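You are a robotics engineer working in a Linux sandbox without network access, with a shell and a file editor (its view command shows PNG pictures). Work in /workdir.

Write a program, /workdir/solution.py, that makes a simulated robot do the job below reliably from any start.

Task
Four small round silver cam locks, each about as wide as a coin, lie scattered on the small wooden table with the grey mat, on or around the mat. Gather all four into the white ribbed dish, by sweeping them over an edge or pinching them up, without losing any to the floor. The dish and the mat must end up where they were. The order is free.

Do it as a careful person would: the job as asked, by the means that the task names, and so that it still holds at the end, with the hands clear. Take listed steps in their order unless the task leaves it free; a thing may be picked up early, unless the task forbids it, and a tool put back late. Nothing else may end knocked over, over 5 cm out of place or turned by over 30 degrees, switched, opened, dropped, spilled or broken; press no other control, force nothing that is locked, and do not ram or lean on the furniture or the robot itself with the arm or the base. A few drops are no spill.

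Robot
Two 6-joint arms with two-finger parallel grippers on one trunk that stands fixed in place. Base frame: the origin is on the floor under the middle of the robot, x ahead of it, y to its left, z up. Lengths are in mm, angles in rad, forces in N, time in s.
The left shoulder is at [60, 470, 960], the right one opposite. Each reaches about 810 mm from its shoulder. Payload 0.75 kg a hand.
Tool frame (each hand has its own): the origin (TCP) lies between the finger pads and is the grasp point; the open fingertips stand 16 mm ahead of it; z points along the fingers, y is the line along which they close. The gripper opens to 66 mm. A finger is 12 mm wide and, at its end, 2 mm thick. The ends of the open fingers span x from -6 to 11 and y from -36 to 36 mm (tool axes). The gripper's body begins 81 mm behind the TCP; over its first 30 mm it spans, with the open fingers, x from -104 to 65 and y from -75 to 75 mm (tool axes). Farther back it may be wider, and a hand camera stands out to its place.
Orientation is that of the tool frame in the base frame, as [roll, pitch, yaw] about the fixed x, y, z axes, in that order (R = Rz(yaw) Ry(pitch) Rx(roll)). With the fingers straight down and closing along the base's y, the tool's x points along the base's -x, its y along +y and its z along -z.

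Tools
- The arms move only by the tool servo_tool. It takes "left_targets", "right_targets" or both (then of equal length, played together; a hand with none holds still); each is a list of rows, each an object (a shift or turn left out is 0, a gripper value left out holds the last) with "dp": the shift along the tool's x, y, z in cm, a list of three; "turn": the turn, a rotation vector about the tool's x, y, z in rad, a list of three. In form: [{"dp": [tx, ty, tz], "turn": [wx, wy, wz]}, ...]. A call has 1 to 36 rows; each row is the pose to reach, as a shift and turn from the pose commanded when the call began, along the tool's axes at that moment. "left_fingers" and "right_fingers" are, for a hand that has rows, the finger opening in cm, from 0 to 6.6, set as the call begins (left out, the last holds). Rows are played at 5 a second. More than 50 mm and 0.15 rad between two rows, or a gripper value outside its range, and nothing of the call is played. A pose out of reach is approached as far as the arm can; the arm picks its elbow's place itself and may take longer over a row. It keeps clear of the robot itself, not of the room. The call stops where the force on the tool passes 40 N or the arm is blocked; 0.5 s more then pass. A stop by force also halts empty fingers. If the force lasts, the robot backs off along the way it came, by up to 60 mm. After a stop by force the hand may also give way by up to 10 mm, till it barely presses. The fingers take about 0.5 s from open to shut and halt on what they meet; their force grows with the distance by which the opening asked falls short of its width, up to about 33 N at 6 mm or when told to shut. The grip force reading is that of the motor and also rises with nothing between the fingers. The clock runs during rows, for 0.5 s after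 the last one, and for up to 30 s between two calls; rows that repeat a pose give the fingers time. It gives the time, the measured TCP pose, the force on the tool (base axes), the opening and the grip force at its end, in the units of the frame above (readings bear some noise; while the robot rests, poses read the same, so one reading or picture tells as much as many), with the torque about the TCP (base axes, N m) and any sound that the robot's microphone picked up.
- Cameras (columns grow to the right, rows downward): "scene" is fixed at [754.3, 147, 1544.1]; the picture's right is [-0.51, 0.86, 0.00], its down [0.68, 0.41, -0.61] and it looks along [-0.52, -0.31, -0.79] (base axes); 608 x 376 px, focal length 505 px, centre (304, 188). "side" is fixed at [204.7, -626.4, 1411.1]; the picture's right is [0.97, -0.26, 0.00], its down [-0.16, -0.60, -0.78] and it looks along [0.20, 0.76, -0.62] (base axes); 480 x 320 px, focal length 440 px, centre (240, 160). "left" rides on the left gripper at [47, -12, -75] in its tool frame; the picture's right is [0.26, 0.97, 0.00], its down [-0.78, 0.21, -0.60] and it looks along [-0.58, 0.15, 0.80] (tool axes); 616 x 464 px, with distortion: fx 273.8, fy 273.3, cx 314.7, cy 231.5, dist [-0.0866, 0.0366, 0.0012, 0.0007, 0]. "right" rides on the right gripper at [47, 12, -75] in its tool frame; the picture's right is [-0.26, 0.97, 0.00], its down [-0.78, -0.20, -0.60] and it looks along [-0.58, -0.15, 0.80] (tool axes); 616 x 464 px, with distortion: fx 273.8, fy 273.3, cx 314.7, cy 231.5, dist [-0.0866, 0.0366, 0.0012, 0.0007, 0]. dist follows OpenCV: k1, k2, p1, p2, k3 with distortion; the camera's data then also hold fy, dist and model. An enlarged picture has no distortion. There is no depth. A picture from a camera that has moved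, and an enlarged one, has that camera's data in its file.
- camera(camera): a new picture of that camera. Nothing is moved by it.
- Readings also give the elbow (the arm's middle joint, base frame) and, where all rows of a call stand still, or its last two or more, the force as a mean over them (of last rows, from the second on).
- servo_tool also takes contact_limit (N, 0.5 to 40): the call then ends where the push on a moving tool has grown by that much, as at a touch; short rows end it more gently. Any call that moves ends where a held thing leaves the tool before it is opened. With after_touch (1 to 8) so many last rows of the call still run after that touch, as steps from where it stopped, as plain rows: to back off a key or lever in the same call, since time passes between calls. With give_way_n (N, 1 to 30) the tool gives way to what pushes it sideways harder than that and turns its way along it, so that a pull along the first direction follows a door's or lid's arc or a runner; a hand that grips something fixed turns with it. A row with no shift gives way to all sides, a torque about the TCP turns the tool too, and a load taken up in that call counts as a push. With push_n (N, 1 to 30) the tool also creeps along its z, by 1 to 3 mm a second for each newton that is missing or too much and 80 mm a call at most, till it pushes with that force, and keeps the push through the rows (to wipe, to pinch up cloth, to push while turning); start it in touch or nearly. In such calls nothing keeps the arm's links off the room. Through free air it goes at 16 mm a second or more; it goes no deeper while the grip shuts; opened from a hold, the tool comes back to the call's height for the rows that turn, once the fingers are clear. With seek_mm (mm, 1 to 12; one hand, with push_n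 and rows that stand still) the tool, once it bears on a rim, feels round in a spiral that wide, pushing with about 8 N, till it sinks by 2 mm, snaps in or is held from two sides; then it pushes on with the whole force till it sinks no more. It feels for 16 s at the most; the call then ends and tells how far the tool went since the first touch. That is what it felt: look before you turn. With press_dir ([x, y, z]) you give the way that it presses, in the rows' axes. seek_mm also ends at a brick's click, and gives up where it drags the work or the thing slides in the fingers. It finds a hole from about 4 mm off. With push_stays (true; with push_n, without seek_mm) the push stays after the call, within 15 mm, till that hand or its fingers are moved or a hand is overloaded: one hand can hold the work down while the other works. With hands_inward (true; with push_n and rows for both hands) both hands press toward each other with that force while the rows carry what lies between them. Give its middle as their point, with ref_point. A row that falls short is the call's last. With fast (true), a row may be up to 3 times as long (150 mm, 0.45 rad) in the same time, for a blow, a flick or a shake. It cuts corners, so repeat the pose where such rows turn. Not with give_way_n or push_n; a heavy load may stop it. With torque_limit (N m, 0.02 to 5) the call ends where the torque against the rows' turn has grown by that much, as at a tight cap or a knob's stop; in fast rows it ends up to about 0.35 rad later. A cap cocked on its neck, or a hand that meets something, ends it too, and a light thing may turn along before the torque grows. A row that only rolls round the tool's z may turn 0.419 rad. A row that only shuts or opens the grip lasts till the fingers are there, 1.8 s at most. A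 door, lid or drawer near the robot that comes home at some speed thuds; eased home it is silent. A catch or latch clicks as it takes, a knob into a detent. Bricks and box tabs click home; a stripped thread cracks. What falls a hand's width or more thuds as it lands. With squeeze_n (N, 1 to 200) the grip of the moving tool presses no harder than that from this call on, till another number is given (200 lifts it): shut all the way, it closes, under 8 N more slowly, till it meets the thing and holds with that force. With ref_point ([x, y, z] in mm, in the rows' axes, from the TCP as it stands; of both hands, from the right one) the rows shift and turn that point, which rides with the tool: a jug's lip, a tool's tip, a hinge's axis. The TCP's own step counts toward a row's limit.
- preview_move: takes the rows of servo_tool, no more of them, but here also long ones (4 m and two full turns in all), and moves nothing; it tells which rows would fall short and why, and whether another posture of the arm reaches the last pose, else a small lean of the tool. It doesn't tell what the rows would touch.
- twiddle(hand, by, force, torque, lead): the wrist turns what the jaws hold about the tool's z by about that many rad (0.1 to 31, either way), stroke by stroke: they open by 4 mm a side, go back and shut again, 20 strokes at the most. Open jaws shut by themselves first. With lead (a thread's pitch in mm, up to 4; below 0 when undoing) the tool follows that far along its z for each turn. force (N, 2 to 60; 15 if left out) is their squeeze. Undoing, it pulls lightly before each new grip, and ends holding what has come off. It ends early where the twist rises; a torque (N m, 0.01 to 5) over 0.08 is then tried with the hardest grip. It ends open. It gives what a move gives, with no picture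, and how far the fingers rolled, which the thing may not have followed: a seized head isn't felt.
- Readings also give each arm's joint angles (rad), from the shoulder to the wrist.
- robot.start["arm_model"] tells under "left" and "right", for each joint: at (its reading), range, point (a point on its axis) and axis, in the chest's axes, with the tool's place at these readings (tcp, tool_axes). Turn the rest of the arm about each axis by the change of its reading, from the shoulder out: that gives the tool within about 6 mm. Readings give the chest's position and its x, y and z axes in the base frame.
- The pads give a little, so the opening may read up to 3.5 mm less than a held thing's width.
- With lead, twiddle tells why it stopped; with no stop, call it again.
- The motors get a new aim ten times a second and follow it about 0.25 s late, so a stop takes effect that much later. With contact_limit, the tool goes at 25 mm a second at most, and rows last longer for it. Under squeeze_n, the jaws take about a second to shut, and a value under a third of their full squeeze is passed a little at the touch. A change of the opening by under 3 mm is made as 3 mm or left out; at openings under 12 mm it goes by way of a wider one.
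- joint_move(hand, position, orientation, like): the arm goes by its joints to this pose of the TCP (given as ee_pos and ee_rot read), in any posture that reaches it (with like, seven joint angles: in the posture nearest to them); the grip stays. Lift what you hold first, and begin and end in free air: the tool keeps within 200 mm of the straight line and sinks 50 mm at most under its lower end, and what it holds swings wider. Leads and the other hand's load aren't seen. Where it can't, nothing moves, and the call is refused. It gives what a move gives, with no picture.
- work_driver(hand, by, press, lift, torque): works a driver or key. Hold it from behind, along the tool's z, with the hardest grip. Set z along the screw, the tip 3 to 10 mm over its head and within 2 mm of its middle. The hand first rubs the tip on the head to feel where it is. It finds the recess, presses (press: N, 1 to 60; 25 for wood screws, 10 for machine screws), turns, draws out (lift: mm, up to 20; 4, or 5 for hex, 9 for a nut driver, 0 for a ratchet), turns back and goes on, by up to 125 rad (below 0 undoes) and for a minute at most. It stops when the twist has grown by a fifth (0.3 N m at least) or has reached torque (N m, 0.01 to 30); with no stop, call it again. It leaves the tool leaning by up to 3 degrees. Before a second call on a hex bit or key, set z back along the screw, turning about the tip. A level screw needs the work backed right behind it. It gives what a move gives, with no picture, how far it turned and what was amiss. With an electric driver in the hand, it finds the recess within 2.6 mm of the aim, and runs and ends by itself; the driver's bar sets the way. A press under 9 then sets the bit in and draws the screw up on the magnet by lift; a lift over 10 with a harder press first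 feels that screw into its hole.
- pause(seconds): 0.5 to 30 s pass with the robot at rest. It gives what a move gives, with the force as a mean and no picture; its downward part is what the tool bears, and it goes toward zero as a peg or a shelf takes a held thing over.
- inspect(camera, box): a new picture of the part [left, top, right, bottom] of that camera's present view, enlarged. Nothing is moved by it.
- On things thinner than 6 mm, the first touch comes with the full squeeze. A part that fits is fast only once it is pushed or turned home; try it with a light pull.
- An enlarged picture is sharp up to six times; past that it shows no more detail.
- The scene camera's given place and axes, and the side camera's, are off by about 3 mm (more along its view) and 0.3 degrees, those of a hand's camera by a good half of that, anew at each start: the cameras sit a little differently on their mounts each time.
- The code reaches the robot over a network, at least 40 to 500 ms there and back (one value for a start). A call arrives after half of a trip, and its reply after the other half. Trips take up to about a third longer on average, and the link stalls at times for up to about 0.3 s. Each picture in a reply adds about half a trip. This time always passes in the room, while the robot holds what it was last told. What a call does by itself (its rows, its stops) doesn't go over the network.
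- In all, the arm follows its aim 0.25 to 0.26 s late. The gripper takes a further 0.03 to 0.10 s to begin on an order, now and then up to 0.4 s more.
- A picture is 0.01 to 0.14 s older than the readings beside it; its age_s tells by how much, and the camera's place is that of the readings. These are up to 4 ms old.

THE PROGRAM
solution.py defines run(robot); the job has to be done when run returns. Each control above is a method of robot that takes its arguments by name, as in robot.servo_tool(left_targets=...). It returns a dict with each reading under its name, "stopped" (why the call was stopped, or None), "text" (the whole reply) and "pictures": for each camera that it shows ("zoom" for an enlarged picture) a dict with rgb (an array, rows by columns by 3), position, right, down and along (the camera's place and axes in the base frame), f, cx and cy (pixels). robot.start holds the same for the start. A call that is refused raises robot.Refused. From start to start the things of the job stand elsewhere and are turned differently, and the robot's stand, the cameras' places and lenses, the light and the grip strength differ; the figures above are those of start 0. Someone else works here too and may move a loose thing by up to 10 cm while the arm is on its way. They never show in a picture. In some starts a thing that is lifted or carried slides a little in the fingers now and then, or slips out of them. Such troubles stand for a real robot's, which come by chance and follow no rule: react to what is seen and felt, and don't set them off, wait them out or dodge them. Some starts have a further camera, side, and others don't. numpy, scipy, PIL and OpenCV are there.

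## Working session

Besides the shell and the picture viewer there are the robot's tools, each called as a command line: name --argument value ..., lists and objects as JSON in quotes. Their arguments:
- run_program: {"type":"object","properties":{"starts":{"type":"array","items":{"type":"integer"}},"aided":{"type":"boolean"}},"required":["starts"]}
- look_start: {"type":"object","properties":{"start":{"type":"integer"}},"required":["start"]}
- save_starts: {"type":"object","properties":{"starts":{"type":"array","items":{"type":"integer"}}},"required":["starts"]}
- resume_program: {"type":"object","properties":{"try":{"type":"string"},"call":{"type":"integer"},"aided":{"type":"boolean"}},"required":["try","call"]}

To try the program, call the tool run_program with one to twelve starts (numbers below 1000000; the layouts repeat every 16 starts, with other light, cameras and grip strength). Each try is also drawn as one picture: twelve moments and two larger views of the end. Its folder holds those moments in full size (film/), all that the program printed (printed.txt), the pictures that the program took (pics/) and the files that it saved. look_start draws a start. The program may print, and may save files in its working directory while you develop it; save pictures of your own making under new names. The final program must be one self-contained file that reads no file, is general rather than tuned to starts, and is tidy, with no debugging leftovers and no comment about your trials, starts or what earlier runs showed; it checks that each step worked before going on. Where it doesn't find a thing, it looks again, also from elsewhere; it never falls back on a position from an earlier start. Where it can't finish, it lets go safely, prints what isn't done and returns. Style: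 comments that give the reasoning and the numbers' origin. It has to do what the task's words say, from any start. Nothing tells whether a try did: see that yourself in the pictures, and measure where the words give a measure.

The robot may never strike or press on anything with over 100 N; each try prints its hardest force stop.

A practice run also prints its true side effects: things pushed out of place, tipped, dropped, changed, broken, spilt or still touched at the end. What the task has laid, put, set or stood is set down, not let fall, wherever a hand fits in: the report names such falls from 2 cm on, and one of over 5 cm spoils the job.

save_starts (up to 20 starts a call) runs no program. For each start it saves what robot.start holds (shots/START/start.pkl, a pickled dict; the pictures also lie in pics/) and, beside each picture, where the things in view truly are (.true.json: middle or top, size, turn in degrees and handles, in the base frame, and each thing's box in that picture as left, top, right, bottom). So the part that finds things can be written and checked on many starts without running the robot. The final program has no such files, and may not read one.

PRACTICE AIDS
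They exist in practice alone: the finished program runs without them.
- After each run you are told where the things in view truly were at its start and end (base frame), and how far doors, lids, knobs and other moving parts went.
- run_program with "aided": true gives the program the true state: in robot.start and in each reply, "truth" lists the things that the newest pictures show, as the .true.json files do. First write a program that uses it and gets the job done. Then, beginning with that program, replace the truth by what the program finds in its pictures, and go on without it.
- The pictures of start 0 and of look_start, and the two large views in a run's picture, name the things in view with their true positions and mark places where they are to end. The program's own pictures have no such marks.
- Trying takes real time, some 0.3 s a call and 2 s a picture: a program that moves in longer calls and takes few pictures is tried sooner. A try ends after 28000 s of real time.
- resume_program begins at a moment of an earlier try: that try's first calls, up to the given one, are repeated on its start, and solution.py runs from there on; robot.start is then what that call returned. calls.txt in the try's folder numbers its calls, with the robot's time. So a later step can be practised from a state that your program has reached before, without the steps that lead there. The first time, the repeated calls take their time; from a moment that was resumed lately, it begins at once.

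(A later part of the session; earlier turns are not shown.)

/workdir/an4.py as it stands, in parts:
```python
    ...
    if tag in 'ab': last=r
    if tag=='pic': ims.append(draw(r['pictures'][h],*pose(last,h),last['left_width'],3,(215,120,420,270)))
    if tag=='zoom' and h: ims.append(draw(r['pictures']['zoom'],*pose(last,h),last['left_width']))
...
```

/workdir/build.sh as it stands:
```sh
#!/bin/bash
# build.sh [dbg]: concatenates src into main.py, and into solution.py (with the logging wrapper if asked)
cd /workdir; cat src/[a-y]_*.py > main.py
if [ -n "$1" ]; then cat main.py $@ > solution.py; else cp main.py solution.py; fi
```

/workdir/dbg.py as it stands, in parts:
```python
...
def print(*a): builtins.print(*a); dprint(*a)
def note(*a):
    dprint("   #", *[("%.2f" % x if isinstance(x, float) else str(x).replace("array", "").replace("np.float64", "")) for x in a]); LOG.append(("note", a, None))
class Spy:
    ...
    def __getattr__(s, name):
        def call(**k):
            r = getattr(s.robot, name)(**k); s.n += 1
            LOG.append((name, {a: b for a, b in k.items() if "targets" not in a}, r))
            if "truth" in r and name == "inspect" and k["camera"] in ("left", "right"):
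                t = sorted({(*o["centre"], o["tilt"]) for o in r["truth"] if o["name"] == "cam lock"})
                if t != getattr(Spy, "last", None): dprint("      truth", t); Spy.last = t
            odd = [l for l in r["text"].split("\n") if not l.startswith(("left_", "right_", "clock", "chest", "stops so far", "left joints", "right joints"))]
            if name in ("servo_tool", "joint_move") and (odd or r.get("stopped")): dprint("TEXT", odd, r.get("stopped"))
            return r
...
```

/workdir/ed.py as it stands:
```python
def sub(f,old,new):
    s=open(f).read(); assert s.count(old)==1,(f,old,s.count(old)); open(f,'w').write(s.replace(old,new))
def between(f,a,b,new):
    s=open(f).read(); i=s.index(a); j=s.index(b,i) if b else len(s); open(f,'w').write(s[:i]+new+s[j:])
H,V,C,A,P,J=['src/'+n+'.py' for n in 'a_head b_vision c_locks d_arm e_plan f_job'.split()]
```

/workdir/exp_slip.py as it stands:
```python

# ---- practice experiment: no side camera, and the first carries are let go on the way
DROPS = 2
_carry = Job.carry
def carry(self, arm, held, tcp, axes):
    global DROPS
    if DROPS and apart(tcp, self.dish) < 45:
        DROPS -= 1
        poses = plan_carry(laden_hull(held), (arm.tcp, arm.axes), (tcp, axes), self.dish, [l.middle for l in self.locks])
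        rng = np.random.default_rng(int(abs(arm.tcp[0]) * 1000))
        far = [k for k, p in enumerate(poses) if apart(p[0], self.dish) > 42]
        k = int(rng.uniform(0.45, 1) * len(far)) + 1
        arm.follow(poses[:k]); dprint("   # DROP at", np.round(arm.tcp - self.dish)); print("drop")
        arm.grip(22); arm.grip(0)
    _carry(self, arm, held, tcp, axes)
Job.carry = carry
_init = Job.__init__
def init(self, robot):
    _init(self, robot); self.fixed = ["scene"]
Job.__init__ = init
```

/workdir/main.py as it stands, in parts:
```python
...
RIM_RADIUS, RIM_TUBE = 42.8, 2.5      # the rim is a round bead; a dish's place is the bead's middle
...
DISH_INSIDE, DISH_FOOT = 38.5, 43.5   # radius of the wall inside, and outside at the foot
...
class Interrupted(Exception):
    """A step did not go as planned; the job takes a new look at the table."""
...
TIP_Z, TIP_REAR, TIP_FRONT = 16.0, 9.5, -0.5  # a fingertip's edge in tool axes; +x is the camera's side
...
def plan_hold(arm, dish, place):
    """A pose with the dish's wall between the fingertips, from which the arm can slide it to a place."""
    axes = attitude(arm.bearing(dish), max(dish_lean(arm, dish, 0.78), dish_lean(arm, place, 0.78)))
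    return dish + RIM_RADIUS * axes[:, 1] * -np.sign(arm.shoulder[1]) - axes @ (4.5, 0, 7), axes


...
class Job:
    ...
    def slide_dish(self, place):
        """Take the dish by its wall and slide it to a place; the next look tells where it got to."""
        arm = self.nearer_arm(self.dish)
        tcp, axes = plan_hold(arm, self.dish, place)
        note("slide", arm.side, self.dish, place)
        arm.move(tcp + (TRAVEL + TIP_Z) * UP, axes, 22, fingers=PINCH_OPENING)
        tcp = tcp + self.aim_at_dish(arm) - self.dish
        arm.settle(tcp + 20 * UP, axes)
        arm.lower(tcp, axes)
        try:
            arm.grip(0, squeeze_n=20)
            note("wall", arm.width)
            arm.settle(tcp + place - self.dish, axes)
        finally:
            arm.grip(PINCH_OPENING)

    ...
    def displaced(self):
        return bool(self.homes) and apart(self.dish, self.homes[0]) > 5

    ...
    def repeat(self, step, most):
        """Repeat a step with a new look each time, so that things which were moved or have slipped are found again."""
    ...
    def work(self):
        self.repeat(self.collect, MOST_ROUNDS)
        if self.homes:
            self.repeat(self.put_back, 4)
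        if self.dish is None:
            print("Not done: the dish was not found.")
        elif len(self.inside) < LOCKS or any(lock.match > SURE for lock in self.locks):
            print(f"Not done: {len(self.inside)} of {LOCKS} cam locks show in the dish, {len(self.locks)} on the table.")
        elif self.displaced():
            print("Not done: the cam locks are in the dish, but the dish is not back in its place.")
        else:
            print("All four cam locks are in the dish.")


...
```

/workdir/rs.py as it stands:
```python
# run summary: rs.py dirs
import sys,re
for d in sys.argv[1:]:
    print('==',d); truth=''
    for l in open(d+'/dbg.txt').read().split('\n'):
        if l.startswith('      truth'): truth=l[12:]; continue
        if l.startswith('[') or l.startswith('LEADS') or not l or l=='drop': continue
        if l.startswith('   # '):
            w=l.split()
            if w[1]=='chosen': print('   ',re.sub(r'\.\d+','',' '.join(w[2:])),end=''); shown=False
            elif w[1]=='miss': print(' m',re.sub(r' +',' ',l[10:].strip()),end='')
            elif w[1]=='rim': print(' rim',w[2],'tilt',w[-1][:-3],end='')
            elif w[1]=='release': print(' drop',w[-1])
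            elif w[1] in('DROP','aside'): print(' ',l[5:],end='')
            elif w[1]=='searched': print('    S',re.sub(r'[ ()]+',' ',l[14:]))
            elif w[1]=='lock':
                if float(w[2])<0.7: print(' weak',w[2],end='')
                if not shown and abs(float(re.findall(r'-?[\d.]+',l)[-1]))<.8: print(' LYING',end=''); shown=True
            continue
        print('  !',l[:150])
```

```bash
cd /workdir; python3 rs.py runs/016_start213 | cut -c1-170 | grep -v "^    S"; grep -A12 "# slide" runs/016_start*/dbg.txt | cut -d: -f2- | sed 's/.*dbg.txt-//' | cut -c1-190
```

```text
== runs/016_start213
    left [636 101 793] 40 m [-0.2 0.3 -1.7]  DROP at [32. 54. 35.]  ! the lock has slipped out
    left [595 161 793] 34 m [ 0.6 -0.6 0.5]  DROP at [15. 82. 13.]  ! the lock has slipped out
    left [546 101. 793] 34 m [-0.8 1. -1.4] rim 0.78 tilt 44 drop 18.06
    left [506 161 793] 28 m [0.1 0.5 1.8] rim 0.72 tilt 44 drop 13.79
    left [656 55 785] 52 weak 0.65 m [2.5 2. 5.4] weak 0.67 m [2.8 0.3 5.9] weak 0.67 m [1.3 1.3 5.8]  ! the fingers didn't close on one lock
    left [667 45 785] 49 m [ 0.5 -1.8 -2. ] rim 0.80 tilt 44 drop 20.87
 rim 0.71 tilt 37    left [607 24. 785] 52 m [0.4 1.2 0.2] rim 0.68 tilt 39 drop 15.74
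 rim 0.77 tilt 37  ! All four cam locks are in the dish.
   # slide right [567.  -19.5 823.8] [541.  -34.5 823.8]
[208] t425.5 r to [538.  12. 878.] miss rtz [-1.9 -1.8 -3. ] rot 0.5 q4 0.98 F [-28.   0.   1.] w 32.1 lead [  0  -4 -22  -5   4   5]
   # rim 0.71 [574.3 -17.  819.2] [-2.3  0.1  0. ] 37.59
[210] t428.1 r to [545.  14. 847.] miss rtz [ 1.8  1.5 -0.1] rot 0.1 q4 0.92 F [-21.  -0.   3.] w 32.1 lead [ -3 -13  -1   1 -17  -2]
[211] t429.5 r to [545.  14. 847.] miss rtz [ 0.  -0.5 -4.4] rot 0.1 q4 0.94 F [32.  0. -5.] w 32.1 lead [ -2 -56  -1   1  -2  -1]
[212] t430.9 r to [545.  14. 847.] miss rtz [-1.3 -0.8 -3.1] rot 0.5 q4 0.94 F [10.  1. -7.] w 32.1 lead [ -1 -56 -10   2   1  -3]
[213] t433.1 r to [545.  14. 827.] miss rtz [ 0.2 -0.6  2.6] rot 0.2 q4 0.94 F [4. 0. 6.] w 32.1 lead [  0  -7   4  -9 -14  12]
[214] t434.8 r to [545.  14. 826.] miss rtz [-0.3  0.3 -0.3] rot 0.3 q4 0.94 F [-2. -1.  5.] w 32.1 lead [  2 -12   6  -4 -16   2]
   # wall 5.90
[216] t439.8 r to [519.  -1. 827.] miss rtz [0.8 0.1 0. ] rot 0.5 q4 1.17 F [29. -1. -7.] w 5.7 lead [  2 -57   3   2  -6   7]
[218] t444.4 r to [519.   0. 875.] miss rtz [-0.9 -0.8  1.5] rot 0.3 q4 1.14 F [-3.  0. -9.] w 31.9 lead [  1 -51 -13   8  -1 -10]
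[219] t448.8 r to [ 250. -235. 1050.] miss rtz [-2.9 -1.1  8.9] rot 1.7 q4 1.91 F [12. -0.  3.] w 31.9 lead [  7 -26   2   0   2   3]
   # dish 0.87 [542.  -29.5 822.5]
--
   # slide right [541.8 -29.8 823.8] [567.  -19.5 823.8]
[259] t509.5 r to [512.   1. 878.] miss rtz [-2.6  0.5  0.1] rot 0.3 q4 1.18 F [-22.   1.   2.] w 31.9 lead [ -3  -2 -23   3  -5  -2]
      truth [(524.0, -24.0, 796.0, 90), (557.0, -32.0, 794.0, 0), (558.0, -10.0, 796.0, 90), (574.0, -25.0, 795.0, 90)]
   # rim 0.77 [549.2 -26.4 819.4] [-2.5  0.2  0. ] 37.82
[261] t512.3 r to [520.   5. 848.] miss rtz [0.1 0.8 0. ] rot 0.1 q4 1.13 F [-23.  -0.   4.] w 31.9 lead [ -3  -6 -14   4 -10  -7]
[262] t514.7 r to [520.   5. 828.] miss rtz [ 0.3  0.3 -1. ] rot 0.3 q4 1.14 F [5. 1. 5.] w 31.9 lead [ -1  -8   4 -11  -7  13]
   # wall 5.40
[264] t519.5 r to [545.  15. 828.] miss rtz [-0.3  0.9 -1.6] rot 0.4 q4 0.94 F [-30.   1.   3.] w 5.4 lead [ -3 -10  -9  -3  -7   0]
[266] t524.7 r to [544.  15. 875.] miss rtz [-0.8 -1.1 -0.5] rot 0.1 q4 0.91 F [-2.  1. -9.] w 32.4 lead [ -2 -52 -22  -2   4   0]
[267] t529.4 r to [ 250. -235. 1050.] miss rtz [-1.9 -1.2  9.7] rot 2.1 q4 1.91 F [15.  0.  6.] w 32.4 lead [  5 -25   2   1   2   1]
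   # dish 0.78 [567.1 -14.7 823.1]
   # inside 0.83 [(([ 12., -11., -30.]), (0.89)), (([ 14.,   9., -30.]), (0.73)), (([-20.,  -6., -31.]), (0.89))]
[271] t538.2 r to [519. -37. 917.] miss rtz [ 0.3 -1.3  0.3] rot 0.4 q4 0.95 F [-28.   1.  -3.] w 65.9 lead [ -3  -8 -12   7  -1  -5]
```

View /workdir/runs/016_start213/film.png

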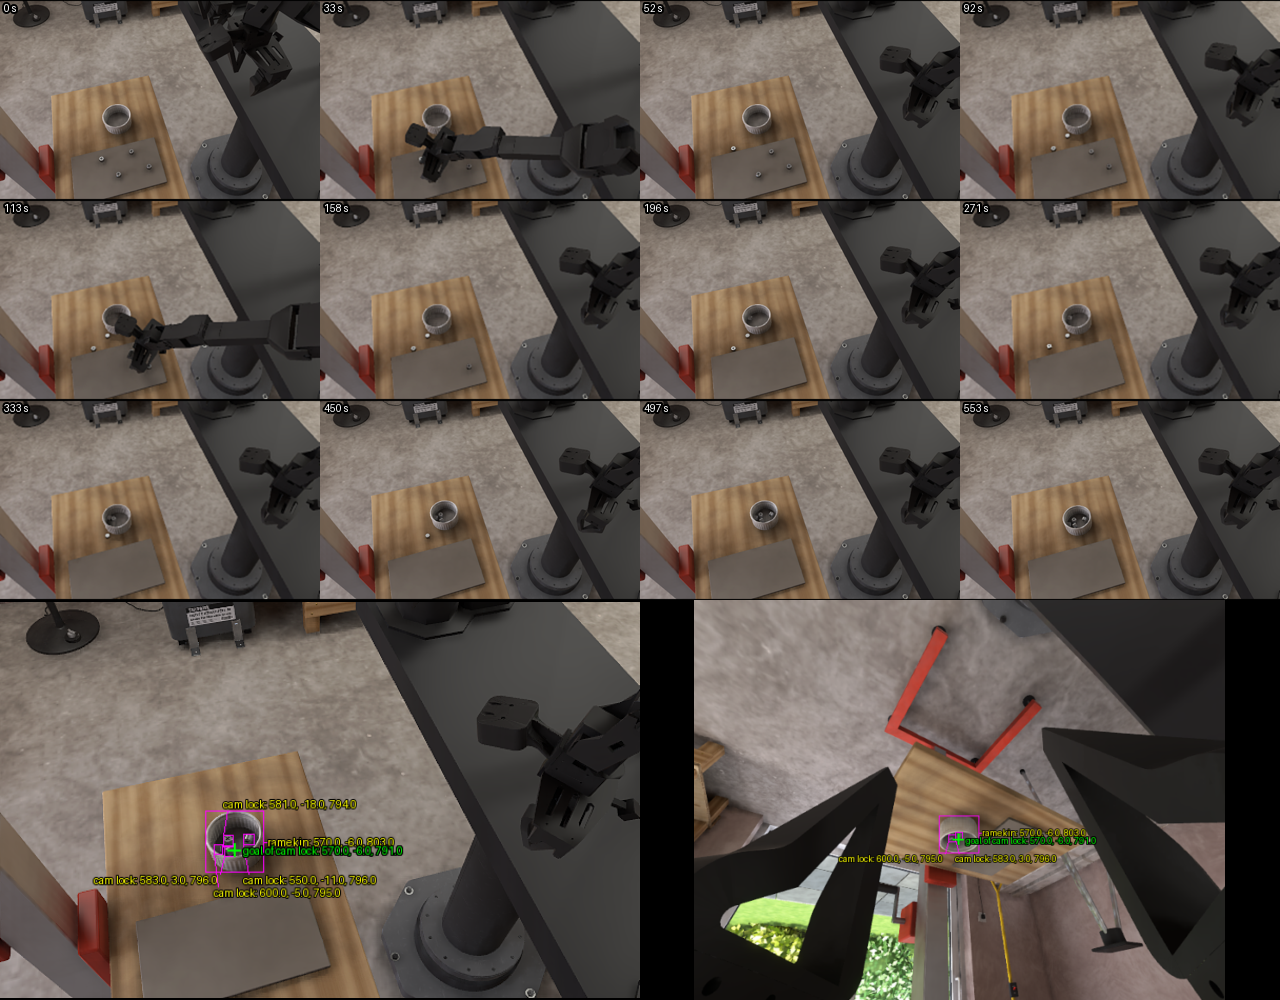

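```bash
cd /workdir; python3 - <<'EOF'
import pickle
L=pickle.load(open('runs/016_start213/log.pkl','rb'))
print([r['left_width'] for n,k,r in L if n=='servo_tool' and k.get('left_fingers')==0])
from ed import *
sub(P,'''    return dish + RIM_RADIUS * axes[:, 1] * -np.sign(arm.shoulder[1]) - axes @ (4.5, 0, 7), axes
''','''    wall = dish - np.sign(arm.shoulder[1]) * (DISH_INSIDE + DISH_FOOT) / 2 * axes[:, 1]
    return wall - axes @ (4.5, 0, TIP_Z - 9), axes      # 9 mm deep, the inner finger's flank still clears the rim
''')
sub(J,'''            note("wall", arm.width)
''','''            note("wall", arm.width)
            if not 2 < arm.width < 10:                  # the wall reads 5 to 6
                raise Interrupted("the fingers didn't close on the dish's wall")
''')
sub(J,'''self.homes[0]) > 5''','''self.homes[0]) > 8        # a slide is good to about 5 mm''')
sub(J,'''self.repeat(self.put_back, 4)''','''self.repeat(self.put_back, 3)''')
EOF
./build.sh dbg.py exp_slip.py
```

```text
[13.8, 1.1, 1.1, 13.8, 0.0, 0.0, 13.5, 13.8, 0.0, 13.5, 13.5]
```

run_program --starts '[200,201,202,204,205,206,208,209]' --aided true

```text
start 200: the program ran to its end; ended at 354 s after 157 calls; force stops 0; side effects: none; picture: runs/017_start200/film.png
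truly, at the start (base frame, mm): cam lock middle [640.0, 105.0, 794.0], turned -90.0 degrees; ramekin middle [570.0, -15.0, 803.0], turned 0.0 degrees; cam lock middle [600.0, 165.0, 794.0], turned -90.0 degrees; cam lock middle [550.0, 105.0, 794.0], turned -90.0 degrees; cam lock middle [510.0, 165.0, 794.0], turned -90.0 degrees; heatproof iron mat middle [600.0, 145.0, 784.0], turned -90.0 degrees; lift platform middle [629.0, 75.0, 760.0], slid to -0.0 (shut 0.0, open 500.0)
truly, at the end (base frame, mm): cam lock middle [560.0, 0.0, 794.0], turned 89.0 degrees; ramekin middle [570.0, -15.0, 803.0], turned 0.0 degrees; cam lock middle [560.0, -34.0, 794.0], turned 14.0 degrees; cam lock middle [578.0, -30.0, 794.0], turned -92.0 degrees; cam lock middle [591.0, -21.0, 796.0], turned -75.0 degrees; heatproof iron mat middle [601.0, 145.0, 784.0], turned -90.0 degrees
truly, parts that move: lift platform slides from 0 (shut) to 500 (open) mm: -0 at the start, -0 to -0 on the way, -0 at the end; cabinet lift crank turns from 0 (shut) to 360 (open) degrees: -0 at the start, -0 to -0 on the way, -0 at the end
drop
the lock has slipped out
drop
the lock has slipped out
All four cam locks are in the dish.

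start 201: the program ran to its end; ended at 282 s after 137 calls; force stops 0; side effects: none; picture: runs/017_start201/film.png
truly, at the start (base frame, mm): cam lock middle [540.0, -75.0, 794.0], turned -90.0 degrees; ramekin middle [470.0, -195.0, 803.0], turned 0.0 degrees; cam lock middle [500.0, -15.0, 794.0], turned -90.0 degrees; cam lock middle [450.0, -75.0, 794.0], turned -90.0 degrees; cam lock middle [410.0, -15.0, 794.0], turned -90.0 degrees; heatproof iron mat middle [500.0, -35.0, 784.0], turned -90.0 degrees; lift platform middle [529.0, -105.0, 760.0], slid to -0.0 (shut 0.0, open 500.0)
truly, at the end (base frame, mm): cam lock middle [479.0, -190.0, 794.0], turned -96.0 degrees; ramekin middle [470.0, -195.0, 803.0], turned 0.0 degrees; cam lock middle [452.0, -200.0, 794.0], turned -75.0 degrees; cam lock middle [474.0, -211.0, 794.0], turned 5.0 degrees; cam lock middle [499.0, -201.0, 794.0], turned -102.0 degrees; heatproof iron mat middle [500.0, -35.0, 784.0], turned -90.0 degrees; lift platform middle [529.0, -105.0, 760.0], slid to -0.0 (shut 0.0, open 500.0)
truly, parts that move: lift platform slides from 0 (shut) to 500 (open) mm: -0 at the start, -0 to -0 on the way, -0 at the end; cabinet lift crank turns from 0 (shut) to 360 (open) degrees: -0 at the start, -0 to -0 on the way, -0 at the end
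drop
the lock has slipped out
drop
the lock has slipped out
All four cam locks are in the dish.

start 202: the program ran to its end; ended at 622 s after 289 calls; force stops 0; side effects: none; picture: runs/017_start202/film.png
truly, at the start (base frame, mm): cam lock middle [583.0, -20.0, 794.0], turned -90.0 degrees; ramekin middle [513.0, -140.0, 803.0], turned 0.0 degrees; cam lock middle [543.0, 40.0, 794.0], turned -90.0 degrees; cam lock middle [493.0, -20.0, 794.0], turned -90.0 degrees; cam lock middle [453.0, 40.0, 794.0], turned -90.0 degrees; heatproof iron mat middle [543.0, 20.0, 784.0], turned -90.0 degrees; lift platform middle [572.0, -50.0, 760.0], slid to -0.0 (shut 0.0, open 500.0)
truly, at the end (base frame, mm): cam lock middle [496.0, -133.0, 794.0], turned -74.0 degrees; ramekin middle [509.0, -140.0, 803.0], turned -9.0 degrees; cam lock middle [504.0, -158.0, 794.0], turned -100.0 degrees; cam lock middle [506.0, -121.0, 794.0], turned 57.0 degrees; cam lock middle [526.0, -138.0, 794.0], turned -131.0 degrees; heatproof iron mat middle [544.0, 20.0, 784.0], turned -90.0 degrees
truly, parts that move: lift platform slides from 0 (shut) to 500 (open) mm: -0 at the start, -0 to -0 on the way, -0 at the end; cabinet lift crank turns from 0 (shut) to 360 (open) degrees: -0 at the start, -0 to -0 on the way, -0 at the end
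drop
the lock has slipped out
drop
the lock has slipped out
the lock is no longer in its place
the lock is no longer in its place
the lock is no longer in its place
the lock is no longer in its place
All four cam locks are in the dish.

start 204: the program ran to its end; ended at 499 s after 228 calls; force stops 0; side effects: none; picture: runs/017_start204/film.png
truly, at the start (base frame, mm): cam lock middle [590.0, 21.0, 794.0], turned -90.0 degrees; ramekin middle [520.0, -99.0, 803.0], turned 0.0 degrees; cam lock middle [550.0, 81.0, 794.0], turned -90.0 degrees; cam lock middle [500.0, 21.0, 794.0], turned -90.0 degrees; cam lock middle [460.0, 81.0, 794.0], turned -90.0 degrees; heatproof iron mat middle [550.0, 61.0, 784.0], turned -90.0 degrees
truly, at the end (base frame, mm): cam lock middle [541.0, -99.0, 794.0], turned -104.0 degrees; ramekin middle [520.0, -99.0, 803.0], turned 0.0 degrees; cam lock middle [527.0, -81.0, 794.0], turned -81.0 degrees; cam lock middle [526.0, -104.0, 806.0], turned -39.0 degrees; cam lock middle [524.0, -103.0, 794.0], turned -70.0 degrees; heatproof iron mat middle [550.0, 61.0, 784.0], turned -90.0 degrees
truly, parts that move: lift platform slides from 0 (shut) to 500 (open) mm: -0 at the start, -0 to -0 on the way, -0 at the end; cabinet lift crank turns from 0 (shut) to 360 (open) degrees: -0 at the start, -0 to -0 on the way, -0 at the end
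drop
the lock has slipped out
drop
the lock has slipped out
Not done: 3 of 4 cam locks show in the dish, 0 on the table.

start 205: the program ran to its end; ended at 549 s after 280 calls; force stops 0; side effects: cam on the floor; picture: runs/017_start205/film.png
truly, at the start (base frame, mm): cam lock middle [590.0, 24.0, 794.0], turned -90.0 degrees; ramekin middle [520.0, -96.0, 803.0], turned 0.0 degrees; cam lock middle [550.0, 84.0, 794.0], turned -90.0 degrees; cam lock middle [500.0, 24.0, 794.0], turned -90.0 degrees; cam lock middle [460.0, 84.0, 794.0], turned -90.0 degrees; heatproof iron mat middle [550.0, 64.0, 784.0], turned -90.0 degrees; lift platform middle [579.0, -6.0, 760.0], slid to -0.0 (shut 0.0, open 500.0)
truly, at the end (base frame, mm): cam lock middle [537.0, -104.0, 794.0], turned -91.0 degrees; ramekin middle [524.0, -96.0, 803.0], turned 6.0 degrees; cam lock middle [529.0, -81.0, 794.0], turned -82.0 degrees; cam lock middle [182.0, -823.0, 6.0], turned -105.0 degrees; cam lock middle [501.0, -79.0, 795.0], turned 110.0 degrees; heatproof iron mat middle [550.0, 64.0, 784.0], turned -90.0 degrees
truly, parts that move: lift platform slides from 0 (shut) to 500 (open) mm: -0 at the start, -0 to -0 on the way, -0 at the end; cabinet lift crank turns from 0 (shut) to 360 (open) degrees: -0 at the start, -0 to -0 on the way, -0 at the end
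drop
the lock has slipped out
drop
the lock has slipped out
Not done: 3 of 4 cam locks show in the dish, 0 on the table.

start 206: the program ran to its end; ended at 365 s after 174 calls; force stops 0; side effects: none; picture: runs/017_start206/film.png
truly, at the start (base frame, mm): cam lock middle [561.0, -70.0, 794.0], turned -90.0 degrees; ramekin middle [491.0, -190.0, 803.0], turned 0.0 degrees; cam lock middle [521.0, -10.0, 794.0], turned -90.0 degrees; cam lock middle [471.0, -70.0, 794.0], turned -90.0 degrees; cam lock middle [431.0, -10.0, 794.0], turned -90.0 degrees; heatproof iron mat middle [521.0, -30.0, 784.0], turned -90.0 degrees; lift platform middle [550.0, -100.0, 760.0], slid to -0.0 (shut 0.0, open 500.0)
truly, at the end (base frame, mm): cam lock middle [490.0, -208.0, 794.0], turned -98.0 degrees; ramekin middle [491.0, -190.0, 803.0], turned 0.0 degrees; cam lock middle [470.0, -186.0, 794.0], turned -104.0 degrees; cam lock middle [484.0, -194.0, 795.0], turned -55.0 degrees; cam lock middle [503.0, -184.0, 794.0], turned -99.0 degrees; heatproof iron mat middle [523.0, -30.0, 784.0], turned -90.0 degrees; lift platform middle [550.0, -100.0, 760.0], slid to -0.0 (shut 0.0, open 500.0)
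truly, parts that move: lift platform slides from 0 (shut) to 500 (open) mm: -0 at the start, -0 to -0 on the way, -0 at the end; cabinet lift crank turns from 0 (shut) to 360 (open) degrees: -0 at the start, -0 to -0 on the way, -0 at the end
drop
the lock has slipped out
drop
the lock has slipped out
All four cam locks are in the dish.

start 208: the program ran to its end; ended at 565 s after 326 calls; force stops 0; side effects: none; picture: runs/017_start208/film.png
truly, at the start (base frame, mm): cam lock middle [548.0, -70.0, 794.0], turned -90.0 degrees; ramekin middle [478.0, -190.0, 803.0], turned 0.0 degrees; cam lock middle [508.0, -10.0, 794.0], turned -90.0 degrees; cam lock middle [458.0, -70.0, 794.0], turned -90.0 degrees; cam lock middle [418.0, -10.0, 794.0], turned -90.0 degrees; heatproof iron mat middle [508.0, -30.0, 784.0], turned -90.0 degrees; lift platform middle [537.0, -100.0, 760.0], slid to -0.0 (shut 0.0, open 500.0)
truly, at the end (base frame, mm): cam lock middle [473.0, -201.0, 794.0], turned -101.0 degrees; ramekin middle [476.0, -187.0, 803.0], turned 3.0 degrees; cam lock middle [466.0, -174.0, 794.0], turned -122.0 degrees; cam lock middle [490.0, -192.0, 796.0], turned 96.0 degrees; cam lock middle [487.0, -177.0, 794.0], turned -98.0 degrees; heatproof iron mat middle [508.0, -30.0, 784.0], turned -90.0 degrees; lift platform middle [537.0, -100.0, 760.0], slid to -0.0 (shut 0.0, open 500.0)
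truly, parts that move: lift platform slides from 0 (shut) to 500 (open) mm: -0 at the start, -0 to -0 on the way, -0 at the end; cabinet lift crank turns from 0 (shut) to 360 (open) degrees: -0 at the start, -0 to -0 on the way, -0 at the end
drop
the lock has slipped out
drop
the lock has slipped out
All four cam locks are in the dish.

start 209: the program ran to its end; ended at 320 s after 143 calls; force stops 0; side effects: none; picture: runs/017_start209/film.png
truly, at the start (base frame, mm): cam lock middle [590.0, -36.0, 794.0], turned -90.0 degrees; ramekin middle [520.0, -156.0, 803.0], turned 0.0 degrees; cam lock middle [550.0, 24.0, 794.0], turned -90.0 degrees; cam lock middle [500.0, -36.0, 794.0], turned -90.0 degrees; cam lock middle [460.0, 24.0, 794.0], turned -90.0 degrees; heatproof iron mat middle [550.0, 4.0, 784.0], turned -90.0 degrees; lift platform middle [579.0, -66.0, 760.0], slid to -0.0 (shut 0.0, open 500.0)
truly, at the end (base frame, mm): cam lock middle [506.0, -168.0, 794.0], turned -127.0 degrees; ramekin middle [520.0, -156.0, 803.0], turned 0.0 degrees; cam lock middle [531.0, -173.0, 794.0], turned -134.0 degrees; cam lock middle [508.0, -144.0, 794.0], turned -177.0 degrees; cam lock middle [529.0, -144.0, 794.0], turned -79.0 degrees
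truly, parts that move: lift platform slides from 0 (shut) to 500 (open) mm: -0 at the start, -0 to -0 on the way, -0 at the end; cabinet lift crank turns from 0 (shut) to 360 (open) degrees: -0 at the start, -0 to -0 on the way, -0 at the end
drop
the lock has slipped out
drop
All four cam locks are in the dish.
```

```bash
cd /workdir; python3 rs.py runs/017_start20{2,4,5,8} | cut -c1-200 | grep -v "^    S"; echo; grep -E "# (inside|release|DROP)|truth" runs/017_start204/dbg.txt | sed -E 's/[()]//g; s/ +/ /g; s/\.0//g' | cut -c1-200 | tail -22; echo;  grep -E "# (DROP|chosen|slide|locks)|truth" runs/017_start205/dbg.txt | sed -E 's/[()]//g; s/ +/ /g; s/\.0//g' | cut -c1-200 | head -30
```

```text
== runs/017_start202
    right [496 -23 796] 19 m [0.9 1.1 0. ]  DROP at [-5. 54. 36.]  ! the lock has slipped out
    right [456 36 796] 25 m [-0.4 -0.5 -0.8]  DROP at [-41. 120.  -1.]  ! the lock has slipped out
    right [479 -22 796] 16 m [-0.1 0.8 -0.9] rim 0.54 tilt 20 drop 0.06
    right [587 -23. 796] 40 m [ 1.8 -0.2 0.6] rim 0.65 tilt 9 drop 1.19
    right [546. 36 796] 43 m [ 0.1 -1.1 -0.6] rim 0.72 tilt 5 drop 1.89
    left [518. -82 788] 52 weak 0.47  ! the lock is no longer in its place
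    left [517 -82 788] 52 weak 0.50  ! the lock is no longer in its place
    left [517 -82 788] 52 weak 0.47  ! the lock is no longer in its place
    left [517 -82 788] 52 weak 0.47  ! the lock is no longer in its place
 rim 0.74 tilt 8    right [518. -82 788] 16 m [-2. 0.8 -0.7] rim 0.61 tilt 14 drop 9.95
 rim 0.72 tilt 8  ! All four cam locks are in the dish.
== runs/017_start204
    right [491 22 790] 28 m [ 0.4 -1.3 -0.1]  DROP at [ 2. 53. 38.]  ! the lock has slipped out
    right [451 82 790] 34 m [ 0.7 -1.4 -0.1]  DROP at [-8. 51. 38.]  ! the lock has slipped out
    right [541 83. 790] 49 m [ 0.3 -1.1 -0.1] rim 0.60 tilt 25 drop 0.21
    right [454 -44 782] 16 m [-0.2 -1.5 -0.5] rim 0.50 tilt 5 drop 0.16
    right [581 23 790] 46 m [-0.6 -1.1 -0.2] rim 0.61 tilt 25 drop 8.52
    left [509 -38 782] 52 weak 0.66 m [-4.2 2.5 0.9] m [-1.7 -0.1 1.5] rim 0.41 tilt 50 drop 17.31
  ! Not done: 3 of 4 cam locks show in the dish, 0 on the table.
== runs/017_start205
    right [500 29. 794] 31 m [ 0.1 2.6 -1.3]  DROP at [-4. 52. 38.]  ! the lock has slipped out
    right [461 89 794] 37 m [2.9 3. 1.1] m [-1.6 0. -2.4]  DROP at [-9. 48. 40.]  ! TEXT ['heard: thud'] None
  ! TEXT ['heard: thud'] None
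  ! the lock has slipped out
    right [551 88 794] 52 m [1.9 1.2 2.2] rim 0.61 tilt 30 drop 0.62
    right [591. 29. 794] 49 m [-1.3 1.3 -0. ] rim 0.67 tilt 25 drop 2.88
 rim 0.87 tilt 11    right [532 -41 786] 37 LYING m [-0.9 1.9 0.5] rim 0.65 tilt 4 drop 2.49
 rim 0.85 tilt 11  ! Not done: 3 of 4 cam locks show in the dish, 0 on the table.
== runs/017_start208
    right [464 -71 790] 10 m [ 2.9 0.4 -0.5] m [-1.7 0.6 -0.7]  DROP at [-4. 54. 36.]  ! the lock has slipped out
    right [424. -10 790] 10 m [-1.1 1.3 2.4]  DROP at [-32. 105.   1.]  ! the lock has slipped out
    right [460. -94 790] 4 m [ 1.5 1.7 -0. ] rim 0.53 tilt 20 drop -0.12
    right [554 -72 790] 22 m [-0.4 1.6 0.6] rim 0.67 tilt -4 drop 1.13
    right [514 -11 790] 25 m [-0.2 0.9 -1.5] rim 0.69 tilt -4 drop 2.27
 rim 0.75 tilt 8    right [ 474 -133 782] -2 weak 0.65 LYING weak 0.68 m [ 1.3 1.2 -3.3] rim 0.53 tilt 20 drop 9.64
 rim 0.75 tilt 9  ! All four cam locks are in the dish.

 truth [460, 81, 794, 0, 515, -45, 786, 0, 550, 81, 794, 0, 590, 21, 794, 0]
 # DROP at [-8. 51. 38.]
 # inside 0.90 []
 truth [462, -46, 786, 180, 517, -41, 786, 0, 550, 81, 794, 0, 590, 21, 794, 0]
 truth [462, -46, 786, 180, 517, -41, 786, 0, 523, -82, 852, 23, 590, 21, 794, 0]
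 # release [ 7.7 16.3 -27.3] 0.21
 # inside 0.90 [[ 7., 17., -30.], 0.92]
 truth [462, -46, 786, 180, 517, -41, 786, 0, 527, -81, 794, 0, 590, 21, 794, 0]
 truth [517, -41, 786, 0, 520, -103, 844, 167, 527, -81, 794, 0, 590, 21, 794, 0]
 # release [ 8.4 -3.3 -28.1] 0.16
 # inside 0.93 [[ 7., 18., -30.], 0.9, [ 6., -4., -30.], 0.79]
 truth [517, -41, 786, 0, 526, -102, 794, 180, 527, -81, 794, 0, 590, 21, 794, 0]
 truth [517, -41, 786, 0, 526, -102, 794, 180, 527, -81, 794, 0, 531, -98, 849, 20]
 # release [ 21.7 -0.4 -19.4] 8.52
 # inside 0.92 [[ 21., -0., -30.], 0.8, [ 7., 17., -30.], 0.9, [ 4., -4., -30.], 0.78]
 truth [517, -41, 786, 0, 524, -103, 794, 180, 527, -81, 794, 0, 541, -99, 794, 0]
 # inside 10 [[ 21., 0., -31.], 15, [ 6., 18., -29.], 12, [ 4., -3., -30.], 0.72]
 truth [524, -103, 794, 180, 525, -102, 851, 6, 527, -81, 794, 0, 541, -99, 794, 0]
 # release [ 11.3 -14.8 -12. ] 17.31
 # inside 0.92 [[ 3., 4., -30.], 0.86, [ 7., 17., -30.], 0.74, [ 21., -0., -30.], 0.74]
 truth [524, -103, 794, 180, 526, -104, 806, 0, 527, -81, 794, 0, 541, -99, 794, 0]
 # inside 0.92 [[ 6., -4., -30.], 0.96, [ 21., 0., -31.], 0.99, [ 7., 18., -30.], 0.99]

 # locks [[461., 89., 795.], 16, [501., 29., 795.], 1, [591., 29., 795.], 0.93, [551., 88., 795.], 0.82]
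 # chosen right [500.6 29. 794.9] 310
 truth [460, 84, 794, 0, 500, 24, 794, 0, 550, 84, 794, 0, 590, 24, 794, 0]
 # DROP at [-4. 52. 38.]
 # locks [[461., 89., 795.], 16, [591., 29., 795.], 0.9, [551., 88., 795.], 0.87, [511., -34., 787.], 0.82]
 # chosen right [461.1 89.3 794.9] 370
 truth [460, 84, 794, 0, 510, -39, 788, 90, 550, 84, 794, 0, 590, 24, 794, 0]
 # DROP at [-9. 48. 40.]
 # locks [[591., 29., 795.], 0.91, [551., 88., 795.], 0.87, [532., -41., 787.], 0.8]
 # chosen right [551.2 88.1 794.9] 520
 truth [182, -823, 6, 0, 532, -46, 788, 90, 550, 84, 794, 0, 590, 24, 794, 0]
 truth [182, -823, 6, 0, 525, -71, 846, 23, 532, -46, 788, 90, 590, 24, 794, 0]
 # locks [[591., 29., 795.], 0.93, [532., -41., 787.], 0.8]
 # chosen right [591. 29. 794.9] 490
 truth [182, -823, 6, 0, 528, -81, 794, 0, 532, -46, 788, 90, 590, 24, 794, 0]
 truth [182, -823, 6, 0, 528, -81, 794, 0, 532, -46, 788, 90, 542, -94, 852, 26]
 # locks [[532., -41., 787.], 0.79]
 truth [182, -823, 6, 0, 528, -81, 794, 0, 532, -46, 788, 90, 536, -107, 794, 0]
 # slide right [521. -91.4 824.9] [ 546. -134.7 824.9]
 # locks [[532., -41., 787.], 0.81]
 # chosen right [532.1 -41.4 786.9] 370
 truth [182, -823, 6, 0, 532, -46, 788, 90, 555, -125, 794, 0, 564, -150, 794, 0]
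 truth [182, -823, 6, 0, 541, -127, 844, 123, 555, -125, 794, 0, 564, -150, 794, 0]
 # locks []
 truth [182, -823, 6, 0, 531, -132, 795, 90, 555, -125, 794, 0, 564, -150, 794, 0]
 # locks []
 # slide right [ 548.6 -135.6 824.9] [521. -91.4 824.9]
 # locks []
```

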